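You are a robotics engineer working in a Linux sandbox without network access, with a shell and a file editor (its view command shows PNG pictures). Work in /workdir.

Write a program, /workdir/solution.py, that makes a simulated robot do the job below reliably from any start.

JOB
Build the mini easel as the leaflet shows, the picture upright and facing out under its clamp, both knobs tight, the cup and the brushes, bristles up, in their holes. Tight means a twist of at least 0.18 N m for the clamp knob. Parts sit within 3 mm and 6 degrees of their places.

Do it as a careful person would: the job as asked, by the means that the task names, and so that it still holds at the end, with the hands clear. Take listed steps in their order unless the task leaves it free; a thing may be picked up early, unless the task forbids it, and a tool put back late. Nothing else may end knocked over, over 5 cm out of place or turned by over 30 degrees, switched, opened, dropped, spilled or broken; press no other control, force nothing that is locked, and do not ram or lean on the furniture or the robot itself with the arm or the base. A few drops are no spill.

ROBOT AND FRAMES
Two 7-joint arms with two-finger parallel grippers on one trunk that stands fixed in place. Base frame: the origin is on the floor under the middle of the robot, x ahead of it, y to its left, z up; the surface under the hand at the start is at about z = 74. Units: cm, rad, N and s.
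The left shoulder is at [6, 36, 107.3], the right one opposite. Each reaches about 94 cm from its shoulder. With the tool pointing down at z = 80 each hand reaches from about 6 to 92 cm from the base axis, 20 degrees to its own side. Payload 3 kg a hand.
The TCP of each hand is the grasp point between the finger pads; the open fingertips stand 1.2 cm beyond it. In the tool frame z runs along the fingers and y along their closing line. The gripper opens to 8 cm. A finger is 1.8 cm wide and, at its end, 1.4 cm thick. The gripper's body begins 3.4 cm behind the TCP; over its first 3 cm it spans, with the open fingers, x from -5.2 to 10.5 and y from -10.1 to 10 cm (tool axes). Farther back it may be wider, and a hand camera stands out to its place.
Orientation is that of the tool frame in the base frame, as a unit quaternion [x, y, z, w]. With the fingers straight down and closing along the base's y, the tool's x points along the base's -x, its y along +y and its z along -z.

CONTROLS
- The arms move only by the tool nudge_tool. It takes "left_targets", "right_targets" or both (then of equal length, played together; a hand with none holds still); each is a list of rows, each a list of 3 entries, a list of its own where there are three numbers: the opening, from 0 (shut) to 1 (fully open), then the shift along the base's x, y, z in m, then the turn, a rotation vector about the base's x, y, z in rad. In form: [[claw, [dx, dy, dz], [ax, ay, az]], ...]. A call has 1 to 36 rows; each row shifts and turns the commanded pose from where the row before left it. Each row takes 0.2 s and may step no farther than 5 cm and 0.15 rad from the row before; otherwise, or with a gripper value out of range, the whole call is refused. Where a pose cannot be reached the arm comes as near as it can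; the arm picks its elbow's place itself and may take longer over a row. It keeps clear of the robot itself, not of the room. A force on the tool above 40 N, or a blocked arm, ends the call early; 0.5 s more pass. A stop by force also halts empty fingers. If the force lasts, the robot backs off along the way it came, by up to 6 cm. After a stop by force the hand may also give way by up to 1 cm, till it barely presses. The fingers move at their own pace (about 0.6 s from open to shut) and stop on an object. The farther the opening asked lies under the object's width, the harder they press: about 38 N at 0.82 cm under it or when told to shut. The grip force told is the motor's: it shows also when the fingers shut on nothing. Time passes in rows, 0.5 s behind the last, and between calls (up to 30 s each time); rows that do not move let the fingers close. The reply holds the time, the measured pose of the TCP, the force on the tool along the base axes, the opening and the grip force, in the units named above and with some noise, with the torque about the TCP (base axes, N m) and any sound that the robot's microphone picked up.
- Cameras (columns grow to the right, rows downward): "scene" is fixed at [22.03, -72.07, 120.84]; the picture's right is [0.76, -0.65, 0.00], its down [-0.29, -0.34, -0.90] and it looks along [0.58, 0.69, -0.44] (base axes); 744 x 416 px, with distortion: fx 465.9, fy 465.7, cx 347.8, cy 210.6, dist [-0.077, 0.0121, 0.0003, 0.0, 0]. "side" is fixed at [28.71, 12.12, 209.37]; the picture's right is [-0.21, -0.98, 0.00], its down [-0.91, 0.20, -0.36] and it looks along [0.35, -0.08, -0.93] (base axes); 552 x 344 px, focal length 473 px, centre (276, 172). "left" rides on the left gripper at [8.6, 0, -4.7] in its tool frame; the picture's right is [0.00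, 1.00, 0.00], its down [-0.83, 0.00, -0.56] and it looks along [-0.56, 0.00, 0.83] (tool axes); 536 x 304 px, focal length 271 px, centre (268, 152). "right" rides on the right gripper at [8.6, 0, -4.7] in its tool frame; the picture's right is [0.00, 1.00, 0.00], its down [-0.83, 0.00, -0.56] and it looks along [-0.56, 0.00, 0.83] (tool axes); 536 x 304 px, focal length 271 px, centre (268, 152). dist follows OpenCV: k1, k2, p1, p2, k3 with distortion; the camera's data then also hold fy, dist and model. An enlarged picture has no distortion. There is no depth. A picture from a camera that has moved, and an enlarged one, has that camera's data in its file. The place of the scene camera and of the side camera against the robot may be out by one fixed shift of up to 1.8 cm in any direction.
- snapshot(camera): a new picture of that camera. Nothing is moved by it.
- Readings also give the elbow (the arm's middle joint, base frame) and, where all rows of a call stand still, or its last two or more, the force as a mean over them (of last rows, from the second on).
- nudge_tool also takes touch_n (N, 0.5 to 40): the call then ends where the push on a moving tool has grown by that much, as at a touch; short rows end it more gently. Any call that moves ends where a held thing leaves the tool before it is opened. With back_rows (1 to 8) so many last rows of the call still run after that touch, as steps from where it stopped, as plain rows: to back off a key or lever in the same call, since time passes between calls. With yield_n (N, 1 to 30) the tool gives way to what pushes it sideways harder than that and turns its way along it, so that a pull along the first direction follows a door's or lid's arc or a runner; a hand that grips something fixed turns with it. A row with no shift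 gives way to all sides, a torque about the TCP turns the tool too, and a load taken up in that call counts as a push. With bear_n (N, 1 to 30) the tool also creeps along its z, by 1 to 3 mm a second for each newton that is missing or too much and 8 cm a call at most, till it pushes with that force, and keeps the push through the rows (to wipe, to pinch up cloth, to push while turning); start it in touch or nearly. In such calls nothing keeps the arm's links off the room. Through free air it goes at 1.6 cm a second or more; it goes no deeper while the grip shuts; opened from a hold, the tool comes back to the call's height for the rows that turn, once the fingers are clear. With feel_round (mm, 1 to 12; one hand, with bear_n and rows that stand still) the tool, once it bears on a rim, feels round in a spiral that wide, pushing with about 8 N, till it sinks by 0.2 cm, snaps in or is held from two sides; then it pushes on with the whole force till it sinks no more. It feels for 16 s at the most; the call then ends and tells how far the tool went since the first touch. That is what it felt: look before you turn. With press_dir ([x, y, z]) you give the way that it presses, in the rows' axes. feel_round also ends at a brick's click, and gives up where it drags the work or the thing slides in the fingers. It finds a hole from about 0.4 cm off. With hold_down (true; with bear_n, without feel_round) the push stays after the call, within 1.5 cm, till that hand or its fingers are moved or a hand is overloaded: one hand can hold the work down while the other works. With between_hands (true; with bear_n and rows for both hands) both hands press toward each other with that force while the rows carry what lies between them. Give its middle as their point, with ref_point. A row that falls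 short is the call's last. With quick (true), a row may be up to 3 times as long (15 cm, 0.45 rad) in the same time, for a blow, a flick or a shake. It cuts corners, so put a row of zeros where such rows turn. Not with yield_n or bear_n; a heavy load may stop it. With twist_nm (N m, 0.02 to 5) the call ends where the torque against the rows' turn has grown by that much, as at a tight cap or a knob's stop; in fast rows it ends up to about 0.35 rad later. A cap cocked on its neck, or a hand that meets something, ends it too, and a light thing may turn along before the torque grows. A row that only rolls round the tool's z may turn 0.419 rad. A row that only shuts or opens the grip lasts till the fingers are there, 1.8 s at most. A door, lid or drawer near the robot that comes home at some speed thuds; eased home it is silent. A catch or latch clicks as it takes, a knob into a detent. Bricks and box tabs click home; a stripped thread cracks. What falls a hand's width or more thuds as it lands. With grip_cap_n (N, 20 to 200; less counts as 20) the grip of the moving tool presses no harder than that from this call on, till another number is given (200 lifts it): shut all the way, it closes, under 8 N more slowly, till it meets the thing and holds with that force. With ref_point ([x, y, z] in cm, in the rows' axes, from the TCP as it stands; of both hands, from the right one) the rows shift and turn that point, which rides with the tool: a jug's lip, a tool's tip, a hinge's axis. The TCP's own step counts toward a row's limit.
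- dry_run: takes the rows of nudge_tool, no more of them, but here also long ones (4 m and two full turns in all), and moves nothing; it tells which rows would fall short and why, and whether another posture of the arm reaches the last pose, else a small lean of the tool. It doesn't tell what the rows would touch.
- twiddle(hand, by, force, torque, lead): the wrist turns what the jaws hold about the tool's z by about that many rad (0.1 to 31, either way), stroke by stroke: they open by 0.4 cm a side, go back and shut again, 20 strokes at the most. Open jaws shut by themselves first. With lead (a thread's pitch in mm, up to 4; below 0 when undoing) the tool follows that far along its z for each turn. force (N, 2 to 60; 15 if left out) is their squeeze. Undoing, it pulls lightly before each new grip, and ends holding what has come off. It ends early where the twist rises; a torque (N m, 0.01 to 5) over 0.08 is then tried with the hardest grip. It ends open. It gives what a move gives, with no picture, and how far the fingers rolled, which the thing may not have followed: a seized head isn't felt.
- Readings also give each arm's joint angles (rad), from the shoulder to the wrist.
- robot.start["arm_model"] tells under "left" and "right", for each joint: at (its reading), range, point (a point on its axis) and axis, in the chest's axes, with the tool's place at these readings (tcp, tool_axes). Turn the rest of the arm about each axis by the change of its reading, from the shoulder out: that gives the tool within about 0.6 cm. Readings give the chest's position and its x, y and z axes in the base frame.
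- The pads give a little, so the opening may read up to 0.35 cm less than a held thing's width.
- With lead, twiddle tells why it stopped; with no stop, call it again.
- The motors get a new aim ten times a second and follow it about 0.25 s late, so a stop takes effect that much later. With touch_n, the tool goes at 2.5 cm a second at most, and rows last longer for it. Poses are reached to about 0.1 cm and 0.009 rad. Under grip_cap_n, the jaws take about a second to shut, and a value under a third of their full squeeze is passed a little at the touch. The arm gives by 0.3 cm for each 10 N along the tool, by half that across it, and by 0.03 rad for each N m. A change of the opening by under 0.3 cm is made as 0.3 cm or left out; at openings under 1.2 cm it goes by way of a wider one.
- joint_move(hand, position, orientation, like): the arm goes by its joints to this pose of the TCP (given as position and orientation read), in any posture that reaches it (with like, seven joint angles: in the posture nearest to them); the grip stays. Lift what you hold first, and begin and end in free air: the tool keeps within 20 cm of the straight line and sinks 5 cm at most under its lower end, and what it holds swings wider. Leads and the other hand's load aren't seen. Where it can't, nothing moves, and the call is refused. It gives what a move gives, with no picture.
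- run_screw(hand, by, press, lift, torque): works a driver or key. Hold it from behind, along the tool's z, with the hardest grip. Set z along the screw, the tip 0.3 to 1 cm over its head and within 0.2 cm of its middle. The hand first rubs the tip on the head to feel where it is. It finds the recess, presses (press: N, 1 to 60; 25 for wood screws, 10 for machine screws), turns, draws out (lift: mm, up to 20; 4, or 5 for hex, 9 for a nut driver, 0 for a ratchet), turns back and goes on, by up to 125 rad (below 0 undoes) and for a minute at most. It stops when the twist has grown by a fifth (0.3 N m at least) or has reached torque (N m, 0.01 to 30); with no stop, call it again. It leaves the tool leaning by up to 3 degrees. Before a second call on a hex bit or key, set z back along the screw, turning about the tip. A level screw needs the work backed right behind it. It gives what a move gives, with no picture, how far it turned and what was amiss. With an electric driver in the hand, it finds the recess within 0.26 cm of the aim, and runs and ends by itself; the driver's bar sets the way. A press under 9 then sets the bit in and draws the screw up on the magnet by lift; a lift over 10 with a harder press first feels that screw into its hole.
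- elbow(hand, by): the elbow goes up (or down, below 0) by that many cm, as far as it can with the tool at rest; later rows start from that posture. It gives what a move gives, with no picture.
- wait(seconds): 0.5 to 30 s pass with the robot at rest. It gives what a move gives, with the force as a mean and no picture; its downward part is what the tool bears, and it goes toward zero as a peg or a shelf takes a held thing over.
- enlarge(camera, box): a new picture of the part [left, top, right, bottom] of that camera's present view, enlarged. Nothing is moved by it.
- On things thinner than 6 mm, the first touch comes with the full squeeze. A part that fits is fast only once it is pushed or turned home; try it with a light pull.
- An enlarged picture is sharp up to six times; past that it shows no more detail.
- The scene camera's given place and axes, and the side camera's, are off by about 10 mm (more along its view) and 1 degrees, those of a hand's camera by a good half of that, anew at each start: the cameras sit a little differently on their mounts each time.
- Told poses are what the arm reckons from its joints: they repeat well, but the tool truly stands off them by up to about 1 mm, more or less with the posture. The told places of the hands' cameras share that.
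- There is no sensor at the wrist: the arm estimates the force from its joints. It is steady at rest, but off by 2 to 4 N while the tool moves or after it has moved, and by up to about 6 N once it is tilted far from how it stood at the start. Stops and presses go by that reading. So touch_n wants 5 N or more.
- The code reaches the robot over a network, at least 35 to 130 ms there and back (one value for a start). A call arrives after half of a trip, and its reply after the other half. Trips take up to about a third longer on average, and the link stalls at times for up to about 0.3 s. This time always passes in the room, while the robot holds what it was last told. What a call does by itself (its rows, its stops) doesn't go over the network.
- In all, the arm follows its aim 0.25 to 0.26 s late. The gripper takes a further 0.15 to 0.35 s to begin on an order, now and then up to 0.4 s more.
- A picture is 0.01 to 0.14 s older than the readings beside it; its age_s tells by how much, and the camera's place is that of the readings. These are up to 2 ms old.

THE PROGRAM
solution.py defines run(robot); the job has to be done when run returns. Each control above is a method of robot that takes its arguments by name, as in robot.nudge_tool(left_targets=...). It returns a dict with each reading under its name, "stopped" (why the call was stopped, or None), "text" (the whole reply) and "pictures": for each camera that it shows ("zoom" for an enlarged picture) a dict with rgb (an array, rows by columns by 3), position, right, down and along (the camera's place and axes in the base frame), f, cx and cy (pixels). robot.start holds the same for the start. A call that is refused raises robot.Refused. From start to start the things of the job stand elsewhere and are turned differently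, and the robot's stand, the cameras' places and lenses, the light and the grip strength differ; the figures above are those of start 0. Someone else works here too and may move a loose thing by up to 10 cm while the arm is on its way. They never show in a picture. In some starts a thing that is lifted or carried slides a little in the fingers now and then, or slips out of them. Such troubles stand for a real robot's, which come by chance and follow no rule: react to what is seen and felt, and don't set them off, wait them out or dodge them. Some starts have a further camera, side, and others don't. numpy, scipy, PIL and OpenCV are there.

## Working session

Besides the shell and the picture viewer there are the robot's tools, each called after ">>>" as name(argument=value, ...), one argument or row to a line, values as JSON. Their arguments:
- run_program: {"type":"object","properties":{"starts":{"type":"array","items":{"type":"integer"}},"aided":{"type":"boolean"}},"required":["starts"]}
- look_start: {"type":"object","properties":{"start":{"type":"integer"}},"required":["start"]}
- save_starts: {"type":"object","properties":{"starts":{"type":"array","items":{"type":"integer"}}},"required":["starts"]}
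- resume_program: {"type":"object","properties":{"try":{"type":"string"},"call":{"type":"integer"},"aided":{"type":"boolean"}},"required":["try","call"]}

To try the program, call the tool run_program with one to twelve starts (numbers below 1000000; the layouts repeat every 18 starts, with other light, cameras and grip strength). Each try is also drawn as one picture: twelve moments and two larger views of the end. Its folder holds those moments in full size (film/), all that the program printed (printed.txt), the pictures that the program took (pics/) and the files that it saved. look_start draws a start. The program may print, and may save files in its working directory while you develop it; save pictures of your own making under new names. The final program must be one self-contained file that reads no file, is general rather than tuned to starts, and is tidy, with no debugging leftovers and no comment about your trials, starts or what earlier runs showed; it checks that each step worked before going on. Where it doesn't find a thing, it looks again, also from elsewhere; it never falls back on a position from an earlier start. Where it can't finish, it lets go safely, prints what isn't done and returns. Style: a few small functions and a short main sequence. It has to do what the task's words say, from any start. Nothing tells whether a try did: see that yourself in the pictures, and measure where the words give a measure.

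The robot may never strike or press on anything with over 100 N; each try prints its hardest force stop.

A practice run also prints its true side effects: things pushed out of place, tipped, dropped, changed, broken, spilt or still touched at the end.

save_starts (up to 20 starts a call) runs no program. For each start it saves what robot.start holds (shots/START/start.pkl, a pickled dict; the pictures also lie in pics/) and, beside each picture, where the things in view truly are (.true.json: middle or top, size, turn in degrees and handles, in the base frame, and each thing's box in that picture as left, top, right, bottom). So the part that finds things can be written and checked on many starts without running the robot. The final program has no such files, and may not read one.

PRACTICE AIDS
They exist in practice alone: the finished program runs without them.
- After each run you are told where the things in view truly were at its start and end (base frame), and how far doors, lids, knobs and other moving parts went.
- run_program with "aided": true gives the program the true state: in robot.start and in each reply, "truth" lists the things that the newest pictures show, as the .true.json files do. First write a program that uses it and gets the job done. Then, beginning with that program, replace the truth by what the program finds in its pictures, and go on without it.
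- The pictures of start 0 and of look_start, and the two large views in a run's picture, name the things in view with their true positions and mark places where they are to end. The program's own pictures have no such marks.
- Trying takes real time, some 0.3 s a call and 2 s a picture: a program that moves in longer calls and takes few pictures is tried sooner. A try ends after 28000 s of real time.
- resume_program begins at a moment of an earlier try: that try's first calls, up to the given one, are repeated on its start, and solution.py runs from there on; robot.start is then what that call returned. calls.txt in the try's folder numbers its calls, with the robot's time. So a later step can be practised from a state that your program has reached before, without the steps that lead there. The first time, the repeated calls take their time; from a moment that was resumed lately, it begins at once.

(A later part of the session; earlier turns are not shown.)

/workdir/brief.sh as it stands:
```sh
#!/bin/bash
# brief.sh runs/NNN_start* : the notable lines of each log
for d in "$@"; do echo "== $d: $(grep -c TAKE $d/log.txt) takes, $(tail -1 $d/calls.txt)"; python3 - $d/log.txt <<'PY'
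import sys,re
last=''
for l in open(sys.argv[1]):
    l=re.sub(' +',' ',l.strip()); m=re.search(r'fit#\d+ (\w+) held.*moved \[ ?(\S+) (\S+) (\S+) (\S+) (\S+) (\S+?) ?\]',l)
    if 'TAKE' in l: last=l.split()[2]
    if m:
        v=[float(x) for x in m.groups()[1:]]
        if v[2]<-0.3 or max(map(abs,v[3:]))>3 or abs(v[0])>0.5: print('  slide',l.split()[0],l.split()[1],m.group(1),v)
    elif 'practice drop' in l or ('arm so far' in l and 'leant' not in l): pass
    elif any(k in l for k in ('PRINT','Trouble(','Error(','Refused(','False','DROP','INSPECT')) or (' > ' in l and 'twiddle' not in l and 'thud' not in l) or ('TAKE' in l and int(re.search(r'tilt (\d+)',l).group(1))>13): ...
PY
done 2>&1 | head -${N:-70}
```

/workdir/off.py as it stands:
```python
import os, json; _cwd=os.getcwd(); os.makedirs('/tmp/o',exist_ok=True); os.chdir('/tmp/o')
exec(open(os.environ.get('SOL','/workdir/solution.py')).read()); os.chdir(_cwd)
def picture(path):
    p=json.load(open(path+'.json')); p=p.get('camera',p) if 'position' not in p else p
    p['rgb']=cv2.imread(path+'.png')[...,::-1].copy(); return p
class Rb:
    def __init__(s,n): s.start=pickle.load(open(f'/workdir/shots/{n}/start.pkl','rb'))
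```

```bash
cd /workdir && cat src/3_arm.py src/5_plan.py
```

```text
# ---------------------------------------------------------------- the arms

UPPER_ARM, FOREARM, WRIST_BACK, WRIST_OUT = 32.66, 39.28, 20.7, 8.8
SHORT = "out of reach"
Skeleton = namedtuple("Skeleton", "elbow wrist twist ease")
BERTH = 3.0                                         # room that a travelling arm likes to have


def finger_boxes(opening):
    return [(both(0.95), sorted(side * (opening / 2 + np.array(y))), z)
            for side in (1, -1) for y, z in (((0, 1.5), (-1, 1.2)), ((0, 2.6), (-3.4, -1)))]


def link_distance(points, a, b):
    """Least distance of the points from each of the lines a to b."""
    offset, line = points - a[:, None].astype("f4"), (b - a).astype("f4")[:, None]
    share = np.clip((offset * line).sum(2) / (line ** 2).sum(2), 0, 1)
    return norm(offset - share[..., None] * line, axis=2).min(1)


class Arm:
    """One arm: its readings, its commanded pose, its camera, and where it can go."""

    def __init__(self, robot, name, bench):
        self.robot, self.name, self.bench, self.side = robot, name, bench, 1 if name == "left" else -1
        start, picture = robot.start, robot.start["pictures"][name]
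        model = start["arm_model"][name]
        self.shoulder = np.add(model["point"][0], start["chest position"])
        self.mid_twist = self.side * np.mean(model["range"][6])
        tool = frame(np.add(model["tcp"], start["chest position"]),
                     Rotation.from_matrix(np.transpose(model["tool_axes"])).as_rotvec())
        self.told_mount = inv(tool) @ camera_pose(picture)
        self.mount = self.told_mount.copy()
        self.lens = picture["f"], np.array([picture["cx"], picture["cy"]]), np.array(picture["rgb"].shape[1::-1])
        self.read(start)
        self.aim, self.claw, self.hand, self.plain_joints = self.pose, 1.0, Part("hand"), self.joints
        self.hand.put(self.pose, self)

    def read(self, reply):
        self.pose = frame(reply[self.name + "_position"],
                          Rotation.from_quat(reply[self.name + "_orientation"]).as_rotvec())
        self.width, self.joints = reply[self.name + "_gripper_width"], list(reply[self.name + "_joint angles"])
        return reply

    @property
    def load(self):
        return next((part for part in self.bench.parts if part.holder is self), None)

    @property
    def partner(self):
        return self.bench.arms[self.name == "left"]

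    @property
    def empty(self):
        return self.width < 0.3

    def bearing(self, point):
        return np.arctan2(*(point - self.shoulder)[1::-1])

    def skeleton(self, tools):
        """Elbow, wrist and the wrist's twist at these tool poses, and their ease: over 0 is in reach, 1 is comfortable."""
        along = tools[:, :3, 2]
        hub = tools[:, :3, 3] - WRIST_BACK * along
        ahead = (hub - self.shoulder) * (1, 1, 0)
        out = ahead = unit(ahead - dot(ahead, along) * along)
        for _ in range(2):
            wrist = hub - WRIST_OUT * out
            span, ray = norm(wrist - self.shoulder, axis=1), unit(wrist - self.shoulder)
            up = unit((0, 0, 1) - ray[:, 2:] * ray)
            dip = np.arccos(np.clip((FOREARM ** 2 + span ** 2 - UPPER_ARM ** 2) / (2 * FOREARM * span), -1, 1))[:, None]
            elbow = wrist - FOREARM * (np.cos(dip) * ray - np.sin(dip) * up)
            forearm = np.cos(dip + 0.21) * ray - np.sin(dip + 0.21) * up
            bend = dot(forearm, ahead)
            out = unit(forearm - dot(forearm, along) * along + np.maximum(0, 0.2 - bend) * ahead)
        twist = wrap(np.arctan2(-dot(out, tools[:, :3, 1]), -dot(out, tools[:, :3, 0]))[:, 0] - self.mid_twist)
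        ease = [(71 - span) / 4, (span - 17) / 12, (bend[:, 0] + 0.55) / 0.9, (2.6 - abs(twist)) / 0.5]
        return Skeleton(elbow, wrist, twist + self.mid_twist, np.min(ease, axis=0))

    def room(self, tools, parts, opening, load=None):
        """The arm's least distance from these parts, the table, the wall and the end of its reach at each tool pose."""
        tools = np.asarray(tools)
        points = np.vstack([part.skin for part in parts] + [NOWHERE[:3, 3]]).astype("f4")
        elbow, wrist, _, ease = self.skeleton(tools)
        bulge = 7.5 * self.side * unit(np.cross(tools[:, :3, 2], tools[:, :3, 3] - wrist))
        room = [15 * ease, link_distance(points, wrist, elbow) - 7,
                link_distance(points, wrist + bulge, (wrist + bulge + elbow) / 2) - 5.5,
                link_distance(points, *(tools[:, :3, 3] - back * tools[:, :3, 2] for back in (15, 26))) - 4.7]
        near = (points > tools[:, :3, 3].min(0) - 28).all(1) & (points < tools[:, :3, 3].max(0) + 28).all(1)
        points = np.vstack([points[near], points[-1]])
        bodies = [(tools, HAND, 1), (tools, finger_boxes(opening), 15)]
        if load:
            bodies.append((tools @ load.offset, [load.shape.bounds], 1))
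        for poses, boxes, low_scale in bodies:
            local = (points - poses[:, None, :3, 3].astype("f4")) @ poses[:, :3, :3].astype("f4")
            room += [box_distance(local, box) for box in boxes]
            corners = apply_each(poses, np.vstack([list(product(*box)) for box in boxes]))
            room += [(corners[..., 2].min(1) - self.bench.table) * low_scale, self.bench.wall - corners[..., 0].max(1)]
        return np.min(room, axis=0)

    def split(self, pose):
        """A pose as place, tilt and yaw, the yaw within the range of the wrist."""
        tilt = unit(np.cross([0, 0, -1], pose[:3, 2])) * np.arccos(np.clip(-pose[2, 2], -1, 1))
        middle = self.bearing(pose[:3, 3]) + self.skeleton(pose[None]).twist[0]
        return np.r_[pose[:3, 3], tilt, middle + wrap(heading(turned(*-tilt) @ pose @ DOWN) - middle)]

    def path(self, start, goals, step, gentle=True):
        """Poses along straight legs through the goals; gentle legs begin and end slowly."""
        poses = []
        for a, b in zip(map(self.split, [start, *goals]), map(self.split, goals)):
            count = max(norm((b - a)[:3]) / step, (norm((b - a)[3:6]) + abs(b - a)[6]) / 0.13, 0.1)
            shares = np.linspace(0, 1, int(np.ceil(count * (1.5 if gentle else 1))) + 1)[1:, None]
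            shares = shares ** 2 * (3 - 2 * shares) if gentle else shares
            poses += [frame(p[:3], p[3:6]) @ turned(z=p[6]) @ DOWN for p in a + shares * (b - a)]
        return poses

    def route(self, goal):
        """Way points to a goal that keep the arm and its load clear of everything."""
        start, load, dice = self.aim, self.load, np.random.default_rng(0)
        others = self.bench.others(load) + [self.partner.hand]
        routes = [[goal]]
        for height in max(start[2, 3], goal[2, 3]) + np.array([0, 5, 10, 16, 24]):
            routes.append([shift(z=height - end[2, 3]) @ end for end in (start, goal)] + [goal])
        for _ in range(40):
            routes.append([shift(*dice.uniform((-25, -12, 0), (3, 12, 25))) @ end for end in (start, goal)] + [goal])
        ends = self.room([start, goal], others, self.width, load)
        least, escape = 0.7 * np.clip(ends.min(), 0.2, 1.5), 2 * (ends[0] < 0.2)
        best, best_squeeze = None, np.inf
        for route in routes:
            room = self.room(self.path(start, route, 2.0, gentle=False), others, self.width, load)
            squeeze = (np.maximum(0, BERTH - room) ** 2).sum()
            if room[escape:].min(initial=least) >= least and squeeze < best_squeeze - 1:
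                best, best_squeeze = route, squeeze
            if best_squeeze < 1 + 6 * np.maximum(0, BERTH - room[[0, -1]]).sum() ** 2:
                break
        if best is None:
            raise Trouble(f"no clear way for the {self.name} hand")
        return best

    def rows(self, poses):
        return {self.name + "_targets": [[self.claw, ((b - a)[:3, 3] / 100).tolist(), turn_of(b @ inv(a)).tolist()]
                                         for a, b in zip([self.aim] + poses, poses)]}

    def play(self, poses, **options):
        """Sends the tool through these poses; gives the reason if the call was stopped."""
        for first in range(0, len(poses), 36):
            batch = poses[first:first + 36]
            stopped = self.read(self.robot.nudge_tool(**self.rows(batch), **options))["stopped"]
            off = gap(self.pose, batch[-1])
            self.aim = self.pose if stopped or off[0] > 0.2 or off[1] > 0.015 else batch[-1]
            if stopped or off[0] > 1 or off[1] > 0.05:
                return stopped or SHORT
        return None

    def go(self, *goals, step=1.5, or_short=False):
        """Goes straight through the goals; tells whether it arrived, if it may fall short."""
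        stopped = self.play(self.path(self.aim, goals, step))
        if stopped and not (or_short and stopped == SHORT):
            raise Trouble(f"the {self.name} hand did not arrive: {stopped}")
        return not stopped

    def unwind(self):
        """Brings wound-up joints back to a plain posture; high over the table, since the tool swings meanwhile."""
        high = shift(z=max(0, self.bench.table + 45 - self.aim[2, 3])) @ self.aim
        self.go(*self.route(high), step=3.0, or_short=True)
        with suppress(self.robot.Refused):
            self.read(self.robot.joint_move(hand=self.name, position=high[:3, 3].tolist(), like=self.plain_joints,
                                            orientation=Rotation.from_matrix(high[:3, :3]).as_quat().tolist()))
        self.aim = self.pose

    def travel(self, goal):
        """Goes round everything to a goal, elbow high: one that has drifted aside winds up the shoulder."""
        (distance, angle), step = gap(self.aim, goal), 3.0 if self.load else 4.0
        if distance > 15 or angle > 0.3:
            self.robot.elbow(hand=self.name, by=20)
        if abs(self.joints[0]) > 2.4 and distance > 15 or not self.go(*self.route(goal), step=step, or_short=True):
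            self.unwind()
            self.go(*self.route(goal), step=step)
        self.rest()

    def feel(self, goal, force=8):
        """Goes slowly toward a goal till it touches; tells whether it did."""
        return bool(self.play(self.path(self.aim, [goal], 0.25, gentle=False), touch_n=force))

    def bring(self, seat, force=8):
        """Shifts the load's origin to a seat's without turning; tells whether it touched on the way."""
        touched = self.feel(shift(*(seat - self.load.pose)[:3, 3]) @ self.aim, force)
        self.rest()
        return touched

    def grip(self, width, **options):
        self.claw = float(np.clip(width / 8, 0, 1))
        self.play([self.aim], **options)

    def rest(self, seconds=0.5):
        self.read(self.robot.wait(seconds=seconds))

    def park(self):
        self.travel(tool_at((38, 48 * self.side, self.bench.table + 38)))

    def look(self, points=None, margin=1.0):
        """A picture of the resting hand's camera, enlarged to show these points."""
        if points is None:
            return View(self, self.robot.snapshot(camera=self.name)["pictures"][self.name])
        focal, centre, size = self.lens
        seen = apply(inv(self.pose @ self.mount), points)
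        pixels = np.clip(focal * seen[:, :2] / np.maximum(seen[:, 2:], 1) + centre, 0, size)
        span = np.ptp(pixels, axis=0) + 2 * margin * focal / max(seen[:, 2].mean(), 1)
        half = size / 2 * np.clip((span / size).max(), 1 / 6, 1)
        middle = np.clip((pixels.min(0) + pixels.max(0)) / 2, half, size - half)
        box = np.r_[middle - half, middle + half].tolist()
        return View(self, self.robot.enlarge(camera=self.name, box=box)["pictures"]["zoom"])

    def sees(self, tool, points, blockers):
        """The share of the points that the camera would see from a tool pose."""
        camera, blockers = tool @ self.mount, [(finger_shape(self.width), tool), *blockers]
        return np.mean(framed(camera, self.lens, points) & ~hidden(points, camera, blockers))

    def vantage(self, point, distance, yaw, lean):
        """The tool pose from which the camera looks straight at a point."""
        tool = tool_at((0, 0, 0), yaw, lean)
        return shift(*(point - apply(tool @ self.mount, (0, 0, distance)))) @ tool


# ---------------------------------------------------------------- planning

Hold = namedtuple("Hold", "point symmetry leans entry caught release")
# point: the TCP's place in the part; symmetry: how many ways round it fits; leans: of the tool, to seat it;
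# entry, caught and release: the heights over its seat where it goes in, is surely guided and is let go.
HOLDS = dict(
    base=Hold(BLOCK @ shift(z=-1.5), 1, (0,), 0, 0, 0),
    post=Hold(shift(z=19.55), 4, (0, 0.25), 3.6, 2.8, 0),
    spacer=Hold(shift(z=1.45), 4, (0,), 19.1, 16.0, 14.7),
    ledge=Hold(shift(z=1.35), 1, (0,), 16.9, 13.6, 12.0),
    canvas=Hold(shift(z=10.0), 1, (0,), 0.8, 0.4, 0),
    clamp=Hold(shift(z=1.45), 1, (0,), 4.8, 1.6, 0),
    rail=Hold(shift(z=1.35), 2, (0,), 2.0, 1.1, 0),
    knob=Hold(shift(z=1.5), 10, (0,), 0.8, 1.1, 0.7),
    cup=Hold(shift(z=4.0), 12, (0, 0.3), 1.95, 1.2, 0),
    brush=Hold(shift(z=10.5), 12, (0, 0.3), 1.95, 1.2, 0))
LIFT = 6.0                                          # frees any part and clears the low ones
SITES = list(product(range(46, 63, 4), (-14, -8, -4, 0, 4, 8, 14)))
SLACK = 1.1                                         # by how much the jaws open wider than the part
Plan = namedtuple("Plan", "merit arm grasp width start goal")


def usable(kind, candidates):
    """Numbers those of the tool poses and costs at which the part fits the hand, and adds its width between the pads."""
    shape, found = SHAPES[kind], []
    jaws = np.array(list(product((-0.9, 0, 0.9), np.arange(-4, 4, 0.05), (-2, -1, 0, 0.5, 1.1))))
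    for grasp, cost in candidates:
        across = jaws[shape.holds(apply(grasp, jaws)), 1]
        low, high = across.min(initial=0), across.max(initial=0)
        room = min(box_distance(apply(inv(grasp), shape.skin), box) for box in HAND)
        if abs(low + high) < 0.5 and 0.7 < high - low < 5.6 and room > 0.15:
            found.append((grasp, cost, high - low + 0.05))
    return dict(enumerate(found))


@cache
def grasps(kind, aside=False):
    """Tool poses in an upright part's frame. There are more for only moving it on the table."""
    hold = HOLDS[kind]
    points = [hold.point] + [shift(0, -6, TRAY - 0.55)] * (kind == "base")
    leans = (0, 0.3, -0.3, 0.55, -0.55, 0.8) if aside else hold.leans
    slides = (0, -4, 4) if aside and kind in ("base", "ledge", "clamp", "rail") else (0,)
    return usable(kind, ((point @ tool_at((slide, 0, 0.3 * (lean not in hold.leans)), flip, lean),
                          0.5 * abs(lean) + 0.06 * abs(slide) + 0.3 * (point is not hold.point))
                         for point, flip, lean, slide in product(points, (0, pi)[:1 + hold.symmetry % 2], leans, slides)))


@cache
def grasps_all_round(kind):
    """The like for a part that has fallen over: by its sides or by its top and bottom, and from any direction.

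    A long part is also taken off its middle, and a small one askew, since the jaws turn it straight.
    """
    shape, found = SHAPES[kind], []
    half = np.ptp(shape.bounds, axis=1) / 2
    sides = [(0, 0), (pi / 2, 0), (pi / 2, pi), (0, pi)][:3 + HOLDS[kind].symmetry % 2]
    variants = [(share, 0) if half.max() > 5 else (0, share) for share in (0, 0.45, -0.45, 0.8, -0.8)]
    for (roll, flip), lean, (share, skew), short in product(sides, np.arange(40) * pi / 20, variants, (0.8, 1.3)):
        slide = share * half * (half == half.max())
        tool = frame(shape.middle + slide, (roll, 0, 0)) @ tool_at((0, 0, 0), flip, lean)
        depth = ((half + np.sign(tool[:3, 2]) * slide) / (abs(tool[:3, 2]) + 1e-9)).min()
        found.append((tool @ frame((0, 0, -max(short, depth - 1.8)), (0, 0, skew)),
                      0.04 * norm(slide) + 0.2 * (short - 0.8 + roll) + 0.5 * abs(skew) ** 0.3))
    return usable(kind, found)


def grasps_aside(part):
    return grasps_all_round(part.kind) if part.fallen else grasps(part.kind, True)


def twins(part):
    """The turns that leave a part looking the same."""
    turns = frame(turn=np.outer(np.linspace(0, 2 * pi, HOLDS[part.kind].symmetry, endpoint=False), (0, 0, 1)))
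    return np.concatenate([turns, turns @ frame(2 * part.shape.middle, (pi, 0, 0))]) if part.kind in ("spacer", "rail") else turns


def grips(bench, part, pose, around, choice):
    """For each arm and grasp that can serve a pose: how well, and at which of the poses that look alike."""
    found, poses = {}, pose @ twins(part)
    for arm, (number, (grasp, cost, width)) in product(bench.arms, choice.items()):
        tools = poses @ grasp
        handy = (tools[:, 2, 2] < -0.55) & (abs(tools[:, 2, 1]) < 0.45)
        if not handy.any():
            continue
        tools = tools[handy]
        stages = np.concatenate([tools, tools @ shift(z=-4), tools @ shift(z=-9), shift(z=7) @ tools])
        _, _, twist, ease = arm.skeleton(stages)
        merit = np.minimum(ease, 1).reshape(4, -1).min(0)
        if merit.max() > 0.1:
            room = arm.room(stages, around, width + SLACK).reshape(4, -1).min(0)
            merit = np.minimum(merit, np.interp(room, (0.2, 0.7, 2.5), (0, 0.6, 1))) - 0.2 * (1 + tools[:, 2, 2])
            best = np.argmax(merit - 0.04 * abs(twist[:len(tools)]) - abs(tools[:, 2, 1]) * part.fallen)
            if merit[best] > 0.1:
                found[arm, number] = Plan(merit[best] * (1 - cost), arm, grasp, width, *[poses[handy][best]] * 2)
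    return found


def best_plan(starts, goals):
    """The best way to carry a part in one grip, or None."""
    pairs = [(starts[key], goals[key]) for key in starts if key in goals]
    plans = [a._replace(merit=2 / (1 / a.merit + 1 / b.merit), goal=b.goal) for a, b in pairs]
    return max(plans, key=lambda plan: plan.merit, default=None)


class Seating:
    """The ways to seat a part on a base at some site, among the things that are there at its turn."""

    def __init__(self, bench, part, site):
        turn, hold = bench.job.index(part), HOLDS[part.kind]
        self.bench, self.part, self.easel = bench, part, [Part(p.kind, site @ p.seat) for p in bench.job[:turn]]
        self.around = self.easel + bench.job[turn + 1:] + bench.fixtures
        self.choice = grasps(part.kind, part is bench.base)
        self.goals = grips(bench, part, site @ part.seat @ shift(z=hold.release), self.around, self.choice)
        self.merit = max((goal.merit for goal in self.goals.values()), default=-20)

    def plan(self, pose):
        if self.easel and self.easel[0].distance(apply(pose, self.part.shape.skin)) < 1.5:
            return None
        return best_plan(grips(self.bench, self.part, pose, self.around, self.choice), self.goals)


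def bare_under(bench, points):
    """The least distance of these points from the table's edge and from unknown things."""
    cells = np.clip(((points[:, :2] - GRID[0, 0]) / CELL).astype(int), 0, np.subtract(bench.bare.shape, 1))
    return bench.bare[cells[:, 0], cells[:, 1]].min()


def choose_site(bench):
    """A pose for the base, facing the robot, that both hands reach well and that needs few parts moved."""
    loose = [part for part in bench.job[1:] if part.holder is None]
    movable = [part for part in loose if grips(bench, part, part.pose, bench.others(*loose), grasps_aside(part))] + [bench.base]

    def cost(site):
        skin = apply(site, bench.base.shape.skin)
        if bare_under(bench, skin) < 1 or min(thing.distance(skin) for thing in bench.fixtures) < 4:
            return np.inf
        total = 0.02 * gap(site, bench.base.pose)[0]
        for part in bench.job:
            seating = Seating(bench, part, site)
            plan = seating.plan(part.pose)
            total += 0.7 / plan.merit if plan else 3 - seating.merit if part in movable else 20
        return total

    return min((frame((x, y, bench.table), (0, 0, -pi / 2)) for x, y in SITES), key=cost)


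def leeway(bench, part, pose, around):
    """How far a part at some pose would be from the table's edge and from all other things."""
    skin = apply(pose, part.shape.skin[::2])
    return min(bare_under(bench, skin) + 0.5, *(thing.distance(skin) for thing in around))


def free_spots(bench, part, around):
    """Upright poses for a part on the bare table, the near and roomy ones first."""
    spots, near = [], (46, 0) if part.fallen else part.pose[:2, 3]
    for x, y, yaw in product(range(30, 80, 4), range(-52, 53, 4), np.arange(0, 2 * pi / HOLDS[part.kind].symmetry, pi / 4)):
        spot = frame((x, y, bench.table), (0, 0, yaw))
        if (clear := leeway(bench, part, spot, around)) > 2.5:
            spots.append((0.1 * norm(spot[:2, 3] - near) - min(clear, 10) + bench.dice.random(), spot))
    return [spot for _, spot in sorted(spots, key=lambda entry: entry[0])[:300]]


def rests(bench, part, spots, around):
    """Low poses for a fallen part at some of these spots, the most upright first: askew, it drops onto the nearer face."""
    spots, poses = [spot @ turned(z=bench.dice.uniform(-pi, pi)) for spot in islice(spots, 16)], []
    for angle in (0, 0.4, pi / 2, pi / 2 + 0.4, pi):
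        skin = apply(turned(y=angle), part.shape.skin)
        if np.ptp(skin[:, 2]) < 6.2:
            poses += [spot @ frame(-np.r_[skin.mean(0)[:2], skin[:, 2].min()], (0, angle, 0)) for spot in spots]
    return [pose for pose in poses if leeway(bench, part, pose, around) > 2]


def side_trip(bench, part, site):
    """A plan to set a part down at a free spot from where it can go straight to its seat, or None."""
    starts = grips(bench, part, part.pose, bench.others(part), grasps_aside(part))
    seating, choice = Seating(bench, part, site), {number: grasps_aside(part)[number] for _, number in starts}
    around = bench.others(part) + seating.easel
    spots = (spot for spot in (free_spots(bench, part, around) if starts else ())
             if (onward := seating.plan(spot)) and onward.merit > 0.9 * seating.merit)
    for spot in rests(bench, part, spots, around) if part.fallen else spots:
        plan = best_plan(starts, grips(bench, part, spot, around, choice))
        if plan and plan.merit > (0.4 if part.fallen else 0.7) * best_plan(starts, starts).merit:
            return plan
    return None


def sharing(part, held, grasp, width, arm):
    """How well an arm's hand can see and grip a part that the other hand holds: over 0 will do, 1 is comfortable."""
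    skin = apply(inv(grasp) @ held, SHAPES["hand"].skin)
    room = min(box_distance(skin, box) for box in HAND + finger_boxes(width + SLACK))
    seen = room > 0.7 and arm.sees(grasp @ shift(z=-9), part.shape.skin[::3], [(SHAPES["hand"], held)])
    return min((room - 0.7) / 1.5, seen / 0.8)


def hand_over(bench, part):
    """Plans for one hand to pick up a fallen part and hold it out, and for the other to take it from there; or None."""
    count, dice, around, options = 4000, bench.dice, bench.others(part), []
    meetings = (frame(dice.uniform((36, -14, bench.table + 22), (58, 14, bench.table + 40), (count, 3)),
                      Rotation.random(count, dice).as_rotvec()) @ frame(-part.shape.middle))

    def ease(arm, grasp):
        tools = meetings @ grasp
        _, wrist, _, reach = arm.skeleton(tools)
        return np.min([reach, (arm.side * wrist[:, 1] - 6) / 10, (0.3 - tools[:, 2, 2]) / 0.8], axis=0)

    takers = [(goal, twin, np.minimum(*(ease(goal.arm, twin @ goal.grasp @ shift(z=-back)) for back in (0, 9))))
              for goal in Seating(bench, part, bench.base.pose).goals.values() for twin in twins(part)]
    for start in grips(bench, part, part.pose, around, grasps_aside(part)).values():
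        held = inv(part.pose) @ start.start @ start.grasp
        giving = ease(start.arm, held)
        for goal, twin, taking in takers:
            if goal.arm is not start.arm and (fit_in := sharing(part, held, twin @ goal.grasp, goal.width, goal.arm)) > 0:
                for best in np.argsort(-(merits := np.minimum(giving, taking)))[:5]:
                    options.append((min(merits[best], 1) * fit_in * start.merit * goal.merit, meetings[best], held, start, goal, twin))
    for merit, meeting, held, start, goal, twin in sorted(options, key=lambda option: -option[0]):
        taker = meeting @ twin @ goal.grasp
        rooms = *start.arm.room([meeting @ held], around, 3), *goal.arm.room([taker, taker @ shift(z=-9)], around, 3)
        if merit > 0.03 and min(rooms) > BERTH:
            return start._replace(goal=meeting @ held @ inv(start.grasp)), goal._replace(start=meeting @ twin)
    return None


def blocker(bench, part):
    """The loose neighbour that keeps the hand from a part, if there is one."""
    loose = [other for other in bench.job[1:] if other.holder is None and other is not part]
    ways = grips(bench, part, part.pose, bench.others(part, *loose), grasps(part.kind))
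    plan = best_plan(ways, ways)
    rooms = {other: plan.arm.room([plan.start @ plan.grasp], [other], plan.width + SLACK)[0] for other in loose if plan}
    return min((other for other in rooms if rooms[other] < 0.5), key=rooms.get, default=None)


def next_move(bench, part, site):
    """What to set aside, and how, so that a part can go to its seat: a neighbour in the way, or the part itself."""
    for mover in (blocker(bench, part), part):
        if mover and mover.holder is None and (plan := side_trip(bench, mover, site)):
            return mover, plan
    return None


def buried(part, pose, around):
    """The share of a part at some pose that would lie inside these things."""
    core = apply(pose, part.shape.core)
    return np.mean(np.any([thing.shape.holds(apply(inv(thing.pose), core)) for thing in around], axis=0))


def pushes(bench, part):
    """Steps along which a part could slide freely, those that end on open table near the robot first."""
    around, found = bench.others(part), []
    for step in np.vstack([polygon(16, length, heading(bench.base.pose)) for length in (4, 8, 13)]):
        poses = [shift(*share * step) @ part.pose for share in np.linspace(0, 1, 7)]
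        if np.ptp([buried(part, pose, around) for pose in poses]) < 0.02 and bare_under(bench, part.skin + (*step, 0)) > 4:
            gain = min(leeway(bench, part, poses[-1], around), 5) - 0.1 * norm(part.middle[:2] + step - (44, 0))
            found.append((gain + bench.dice.random(), np.r_[step, 0]))
    return [step for _, step in sorted(found, key=lambda entry: -entry[0])]


def stroke(bench, part):
    """An arm, and the tool poses between which its shut fingertips push a part to a better place; or None."""
    dice, count = bench.dice, 200
    for step in pushes(bench, part):
        way, spots = unit(step), apply(part.pose, dice.choice(part.shape.core, count))
        skin = part.skin - spots[:, None]
        behind = np.where(abs(np.cross(skin, way)[..., 2]) < 2, skin @ way, 0).min(1)
        starts = np.maximum(spots + np.outer(behind - 2.6, way) + (0, 0, 0.8), (0, -np.inf, bench.table + 1.6))
        tools = np.array([tool_at(start, dice.uniform(-pi, pi), dice.uniform(-0.4, 0.8)) for start in starts])
        stages = [(tools @ shift(z=-back), bench.parts) for back in (0, 6)]
        stages += [(frame(share * step + way) @ tools, bench.others(part)) for share in (0.3, 0.6, 1)]
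        rooms = np.array([np.min([arm.room(poses, around, 0) for poses, around in stages], axis=0) for arm in bench.arms])
        merits = np.minimum(rooms, 1) - 0.05 * abs(np.cross(spots - part.middle, way)[:, 2]) - 9 * (rooms < 0.3)
        side, best = np.unravel_index(merits.argmax(), merits.shape)
        if merits.max() > -1:
            return bench.arms[side], tools[best], frame(step + way) @ tools[best]
    return None
```

```bash
cd /workdir && cat dev.py b2.sh t19.py
```

```text
# ======== development hooks ========
import pickle, time, sys, traceback
np.set_printoptions(precision=2, suppress=True, linewidth=170)
_LOG = open('log.txt', 'w'); _N = [0]; _CALL = [0]
def say(*a):
    _print(f'[{_CALL[0]}]', *a, file=_LOG, flush=True)
_print = print
def six(T): return np.r_[T[:3, 3], np.degrees(turn_of(T))]
def overlay(view, items, blockers=(), k=1.5):
    im = cv2.resize(view.rgb[..., ::-1], None, fx=k, fy=k, interpolation=cv2.INTER_CUBIC)
    for (shape, pose), col in zip(items, [(255, 0, 255), (0, 255, 255), (255, 255, 0)] * 9):
        P = apply(pose, shape.outline(apply(inv(pose), view.camera[:3, 3]))[0])
        P = P[view.shows(P, [(shape, pose), *blockers])]
        for u in view.pixels(apply(inv(view.camera), P)):
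            cv2.circle(im, tuple(np.round(((u + 0.5) * k - 0.5) * 8).astype(int).tolist()), 9, col, -1, cv2.LINE_AA, 3)
    return im
_fit = fit; _FITS = []
def fit(shape, pose, views, *a, **k):
    out, share = _fit(shape, pose, views, *a, **k); _FITS.append('%.2f/%.0f' % (share.mean(), (share - 0.3).sum()))
    if k.get('calibrate'): say('  calib share %.2f' % share.mean())
    return out, share
_measure = globals().get('measure')
def measure(arm, part, views, *a, **k):
    _FITS.clear(); before = part.pose; _N[0] += 1
    try: return _measure(arm, part, views, *a, **k)
    finally:
        say(f'  fit#{_N[0]} {part.kind}', 'held' if part.holder is arm else '', ' '.join(_FITS), 'moved', six(inv(before) @ part.pose), 'at', part.pose[:3, 3])
        ims = [overlay(v, [(part.shape, part.pose)], outlines(arm.bench.others(part))) for v in views[:3]]
        cv2.imwrite(f'fit{_N[0]:03d}_{part.kind}.jpg', np.vstack(ims), [1, 85])
class Spy:
    def __init__(s, r): s._r = r; s.start = r.start; s.Refused = r.Refused; s.truth = r.start.get('truth')
    def __getattr__(s, n):
        f = getattr(s._r, n)
        def call(**k):
            rep = f(**k); _CALL[0] += 1
            if rep.get('truth') is not None: s.truth = rep['truth']
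            extra = [l for l in rep['text'].split('\n') if not l.startswith(('left_', 'right_', 't:', 'chest', 'taken')) and 'joints allow' not in l and 'of its own' not in l and 'every row' not in l and n != 'elbow' and 'stops so far' not in l and 'arm so far' not in l and not l.startswith('stopped')]
            if (rep['stopped'] and 'as much as was asked' not in rep['stopped']) or extra: say('   >', n, {a: b for a, b in k.items() if 'targets' not in a}, (rep['stopped'] or '')[:110], [e[:300] for e in extra])
            return rep
        return call
NAMES = {'easel base': 'base', 'easel post': 'post', 'spacer block': 'spacer', 'stubby brush': 'brush', 'canvas ledge': 'ledge', 'posy canvas': 'canvas', 'canvas clamp': 'clamp', 'top rail': 'rail', 'dipping cup': 'cup', 'clamp knob': 'knob', 'canvas holder': 'stand', 'parts holder': 'rack', 'easel leaflet': 'leaflet'}
def true_poses(truth):
    out = {}
    for t in truth: out.setdefault(NAMES.get(t['name'], t['name']), []).append(frame((*t['centre'][:2], t['foot_top_z'][0]), (0, 0, np.radians(t['yaw']))))
    return out
def tell(robot, *kinds):
    for t in robot.truth or []:
        if NAMES.get(t['name']) in kinds or (not kinds and t['tilt'] > 13 and 'leaflet' not in t['name']): say('   TRUE', NAMES.get(t['name']), t['centre'], 'yaw', t['yaw'], 'tilt', t['tilt'], t['foot_top_z'])

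SCENE = {}; ROBOT = [None]
def scene_zoom(P, rad, cam='scene'):
    p = SCENE[cam]
    v = apply(inv(camera_pose(p)), P); u = p['f'] * v[:2] / v[2] + [p['cx'], p['cy']]; h = p['f'] * rad / v[2]
    size = np.array(p['size']); half = np.array([h * size[0] / size[1], h]); half = np.minimum(half, size / 2 - 1); u = np.clip(u, half + 0.01, size - half - 0.01)
    return ROBOT[0].enlarge(camera=cam, box=np.r_[u - half, u + half].tolist())['pictures']['zoom']['rgb']
def snap(name, P, rad): cv2.imwrite(f'z{_CALL[0]:04d}_{name}.jpg', scene_zoom(P, rad)[..., ::-1])
class Packer(pickle.Pickler):
    def persistent_id(s, o):
        if isinstance(o, type) and o.__name__ in ('Bench', 'Arm', 'Part', 'View', 'Shape', 'Plan'): return ('g', o.__name__)
        if o is NOWHERE: return ('g', 'NOWHERE')
        if isinstance(o, Spy): return ('robot', 0)
        if isinstance(o, Shape): return next((('shape', k) for k, v in SHAPES.items() if v is o), None)
        if isinstance(o, np.ndarray) and o.ndim == 3 and o.dtype == 'f4' and o.shape[2] == 3 and o.size > 99999: return ('none', 0)
class Unpacker(pickle.Unpickler):
    def persistent_load(s, p): return globals()[p[1]] if p[0] == 'g' else ROBOT[0] if p[0] == 'robot' else SHAPES[p[1]] if p[0] == 'shape' else None
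def save(bench, name, loud=True, **more):
    with open(name + '.pkl', 'wb') as f: Packer(f).dump(dict(scene=SCENE, call=_CALL[0], n=_N[0], bench=bench, truth=ROBOT[0].truth, **more))
    loud and say('SAVED', name)
def unpack(path):
    d = Unpacker(open(path, 'rb')).load()
    for v in d.get('views', ()): v.image = cv2.GaussianBlur(np.sqrt(v.rgb.astype('f4') / 255), (0, 0), 0.7)
    return d
def restore(robot, path):
    ROBOT[0] = robot; d = unpack(path); SCENE.update(d['scene']); _CALL[0], _N[0] = d['call'], d['n']
    for a in d['bench'].arms: a.plain_joints = getattr(a, 'plain_joints', [0.08, -0.2, 0.09, 2.4, 0.02, 0.95, 0.16]); a.read(robot.wait(seconds=0.5)) if robot else None
    return d['bench']
def hook(name, before=None, after=None):
    owner, _, attr = name.rpartition('.'); space = globals()[owner] if owner else None
    f = getattr(space, attr) if owner else globals()[name]
    def g(*a, **k):
        if before: before(*a, **k)
        r = f(*a, **k)
        if after: after(r, *a, **k)
        return r
    setattr(space, attr, g) if owner else globals().__setitem__(name, g)
def traced(f):
    def g(robot):
        robot = ROBOT[0] = Spy(robot); globals()['print'] = _fail_fast
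        if 'scene' in robot.start['pictures']:
            p = robot.start['pictures']['scene']; SCENE['scene'] = dict({k: v for k, v in p.items() if k != 'rgb'}, size=p['rgb'].shape[1::-1])
        try: f(robot)
        except Exception:
            say(*[f'{t.name}:{t.lineno}' for t in traceback.extract_tb(sys.exc_info()[2]) if t.name != 'g'], repr(sys.exc_info()[1])); sys.stdout.write(traceback.format_exc().split('\n')[-2][-150:])
    return g
hook('Arm.read', None, lambda r, arm, reply: setattr(arm, 'force', np.array(reply[arm.name + '_ft_force'])))
hook('Arm.unwind', lambda arm: say('  UNWIND', arm.name, np.array(arm.joints), arm.pose[:3, 3]), lambda r, arm: say('  unwound', np.array(arm.joints)))
hook('sits_as_measured', None, lambda r, arm: r or say('  SLID?', arm.load.kind))
hook('stroke', None, lambda r, b, part: say('  SHOVE', state(part), r and (r[0].name, r[1][:3, 3], r[1][:3, 2], (r[2] - r[1])[:2, 3])))
def state(p): return p.kind + (' none' if p.offset is NOWHERE else ' at %s tilt %.0f' % (p.middle.round(1), np.degrees(tilt(p.pose))))
def near_truth(p):
    ts = [t for t in ROBOT[0].truth or [] if NAMES.get(t['name']) == p.kind]
    return [(t['centre'], t['tilt']) for t in sorted(ts, key=lambda t: norm(p.middle - t['centre']))[:1 + (p.offset is NOWHERE)]]
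hook('take', lambda part, plan: say('TAKE', part.kind, plan.arm.name, 'merit %.2f' % plan.merit, 'from', plan.start[:2, 3], 'tilt %.0f' % np.degrees(tilt(plan.start)), 'to', plan.goal[:3, 3], 'tilt %.0f' % np.degrees(tilt(plan.goal)), 'tool z', (plan.start @ plan.grasp)[:3, 2], (plan.goal @ plan.grasp)[:3, 2]),
     lambda r, part, plan: say('  width', plan.arm.width, 'F', plan.arm.force))
hook('calibrate', None, lambda r, arm, parts: say('  mount', arm.name, six(inv(arm.told_mount) @ arm.mount)))
hook('Arm.bring', None, lambda r, arm, seat, *a: say('  bring', 'TOUCH' if r else '', six(inv(seat) @ arm.load.pose), 'F', arm.force))
hook('Bench.find_all', None, lambda r, b, v: say('found', [(p.kind, *p.pose[:2, 3].round(1).tolist(), round(np.degrees(heading(p.pose)))) for p in b.parts if p.holder is None], 'missing', [p.kind for p in b.missing]))
hook('sight', None, lambda r, arm, part, reach: on_posts(part) and say('  tips', *[apply(inv(RISER) @ p.offset, (0, 0, POST_TIP)) for p in standing_posts(arm.bench)]))
hook('take', lambda part, plan: save(plan.arm.bench, 't%d' % _CALL[0], False))
hook('place_base', lambda b: save(b, 's0'))
hook('install', lambda b, part: save(b, 's%d_%d' % (b.job.index(part), _CALL[0])), lambda r, b, part: ('scene' in SCENE and snap(part.kind, apply(b.base.pose, (0, 2, 13)), 15), tell(ROBOT[0], part.kind)))
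hook('seated', None, lambda r, arm, part: say('  SEATED', part.kind, r))
hook('clear_hands', lambda b: (save(b, 'c%d' % _CALL[0]), say('  clear', [(a.load and a.load.kind, a.width) for a in b.arms], b.busy.pose[:3, 3]), snap('trouble', b.busy.pose[:3, 3] * (1, 1, 0) + (0, 0, 85), 25)))
hook('threaded', None, lambda r, arm: say('  THREADED', r))
hook('hunt', lambda b, part, views: save(b, 'h%d' % _CALL[0], False, part=part, views=views))
hook('hand_over', None, lambda r, b, part: say('  HANDOVER', r is not None))
hook('let_go', lambda arm, pose, holder=None: isinstance(holder, Arm) and snap('handover', arm.pose[:3, 3], 25))
_VIEWS = []
hook('views_around', None, lambda r, *a: _VIEWS.__setitem__(slice(None), r))
def inspected(r, b, part, guesses):
    say('INSPECT', len(guesses), 'guesses', len(_VIEWS), 'views', apply(guesses[0], part.shape.middle), '->', state(part), near_truth(part), 'fits', *sorted(_FITS[-5:])[:-3:-1]); _FITS.clear()
    save(b, 'i%d' % _CALL[0], False, part=part, views=_VIEWS, guesses=guesses)
    if _VIEWS: cv2.imwrite(f'i{_CALL[0]:04d}_{part.kind}.jpg', np.vstack([overlay(v, [(part.shape, guesses[0] if part.offset is NOWHERE else part.pose)], outlines(b.others(part)), 1) for v in _VIEWS[:3]]), [1, 85])
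hook('inspect', None, inspected)
_LAST = []
def _fail_fast(*a):
    say('PRINT', *a)
    if _LAST[-1:] == [a] and ('no hand' in a[0] or 'cannot be found' in a[0]): raise RuntimeError(a[0])
    _LAST.append(a)
#!/bin/bash
# b2.sh dirs : terse problem lines only
for d in "$@"; do N=999 ./brief.sh $d | grep -v "slide\|TAKE\|> nudge_tool {} \['\|INSPECT 1 guesses.*cup at\|_fail_fast" | sed -E 's/ guesses [0-9] views \[[^]]*\]//; s/PRINT Trying again/TRY/; s/stopped in row.*held thing left.*/slip/; s/ fits.*//' | awk '{k=$0; sub(/^ *\[[0-9]+\]/,"",k); gsub(/INSPECT [0-9]+/,"",k); if(!(k in s) || /DROP/){s[k]=1; print}}' | cut -c1-150 | tail -${T:-8}; done
exec(open('off.py').read())
say=print
for path in sys.argv[1:]:
    d=unpack(path); b=d['bench']; part=next(p for p in b.job if p.holder is not b.base and (p is not b.base or '043' in path))
    if part.offset is NOWHERE: part.put(part.last)
    t=time.time(); print(path, len(pushes(b,part)), 'pushes; base', b.base.pose[:2,3]); stroke(b,part); print('   %.1f s'%(time.time()-t))
```

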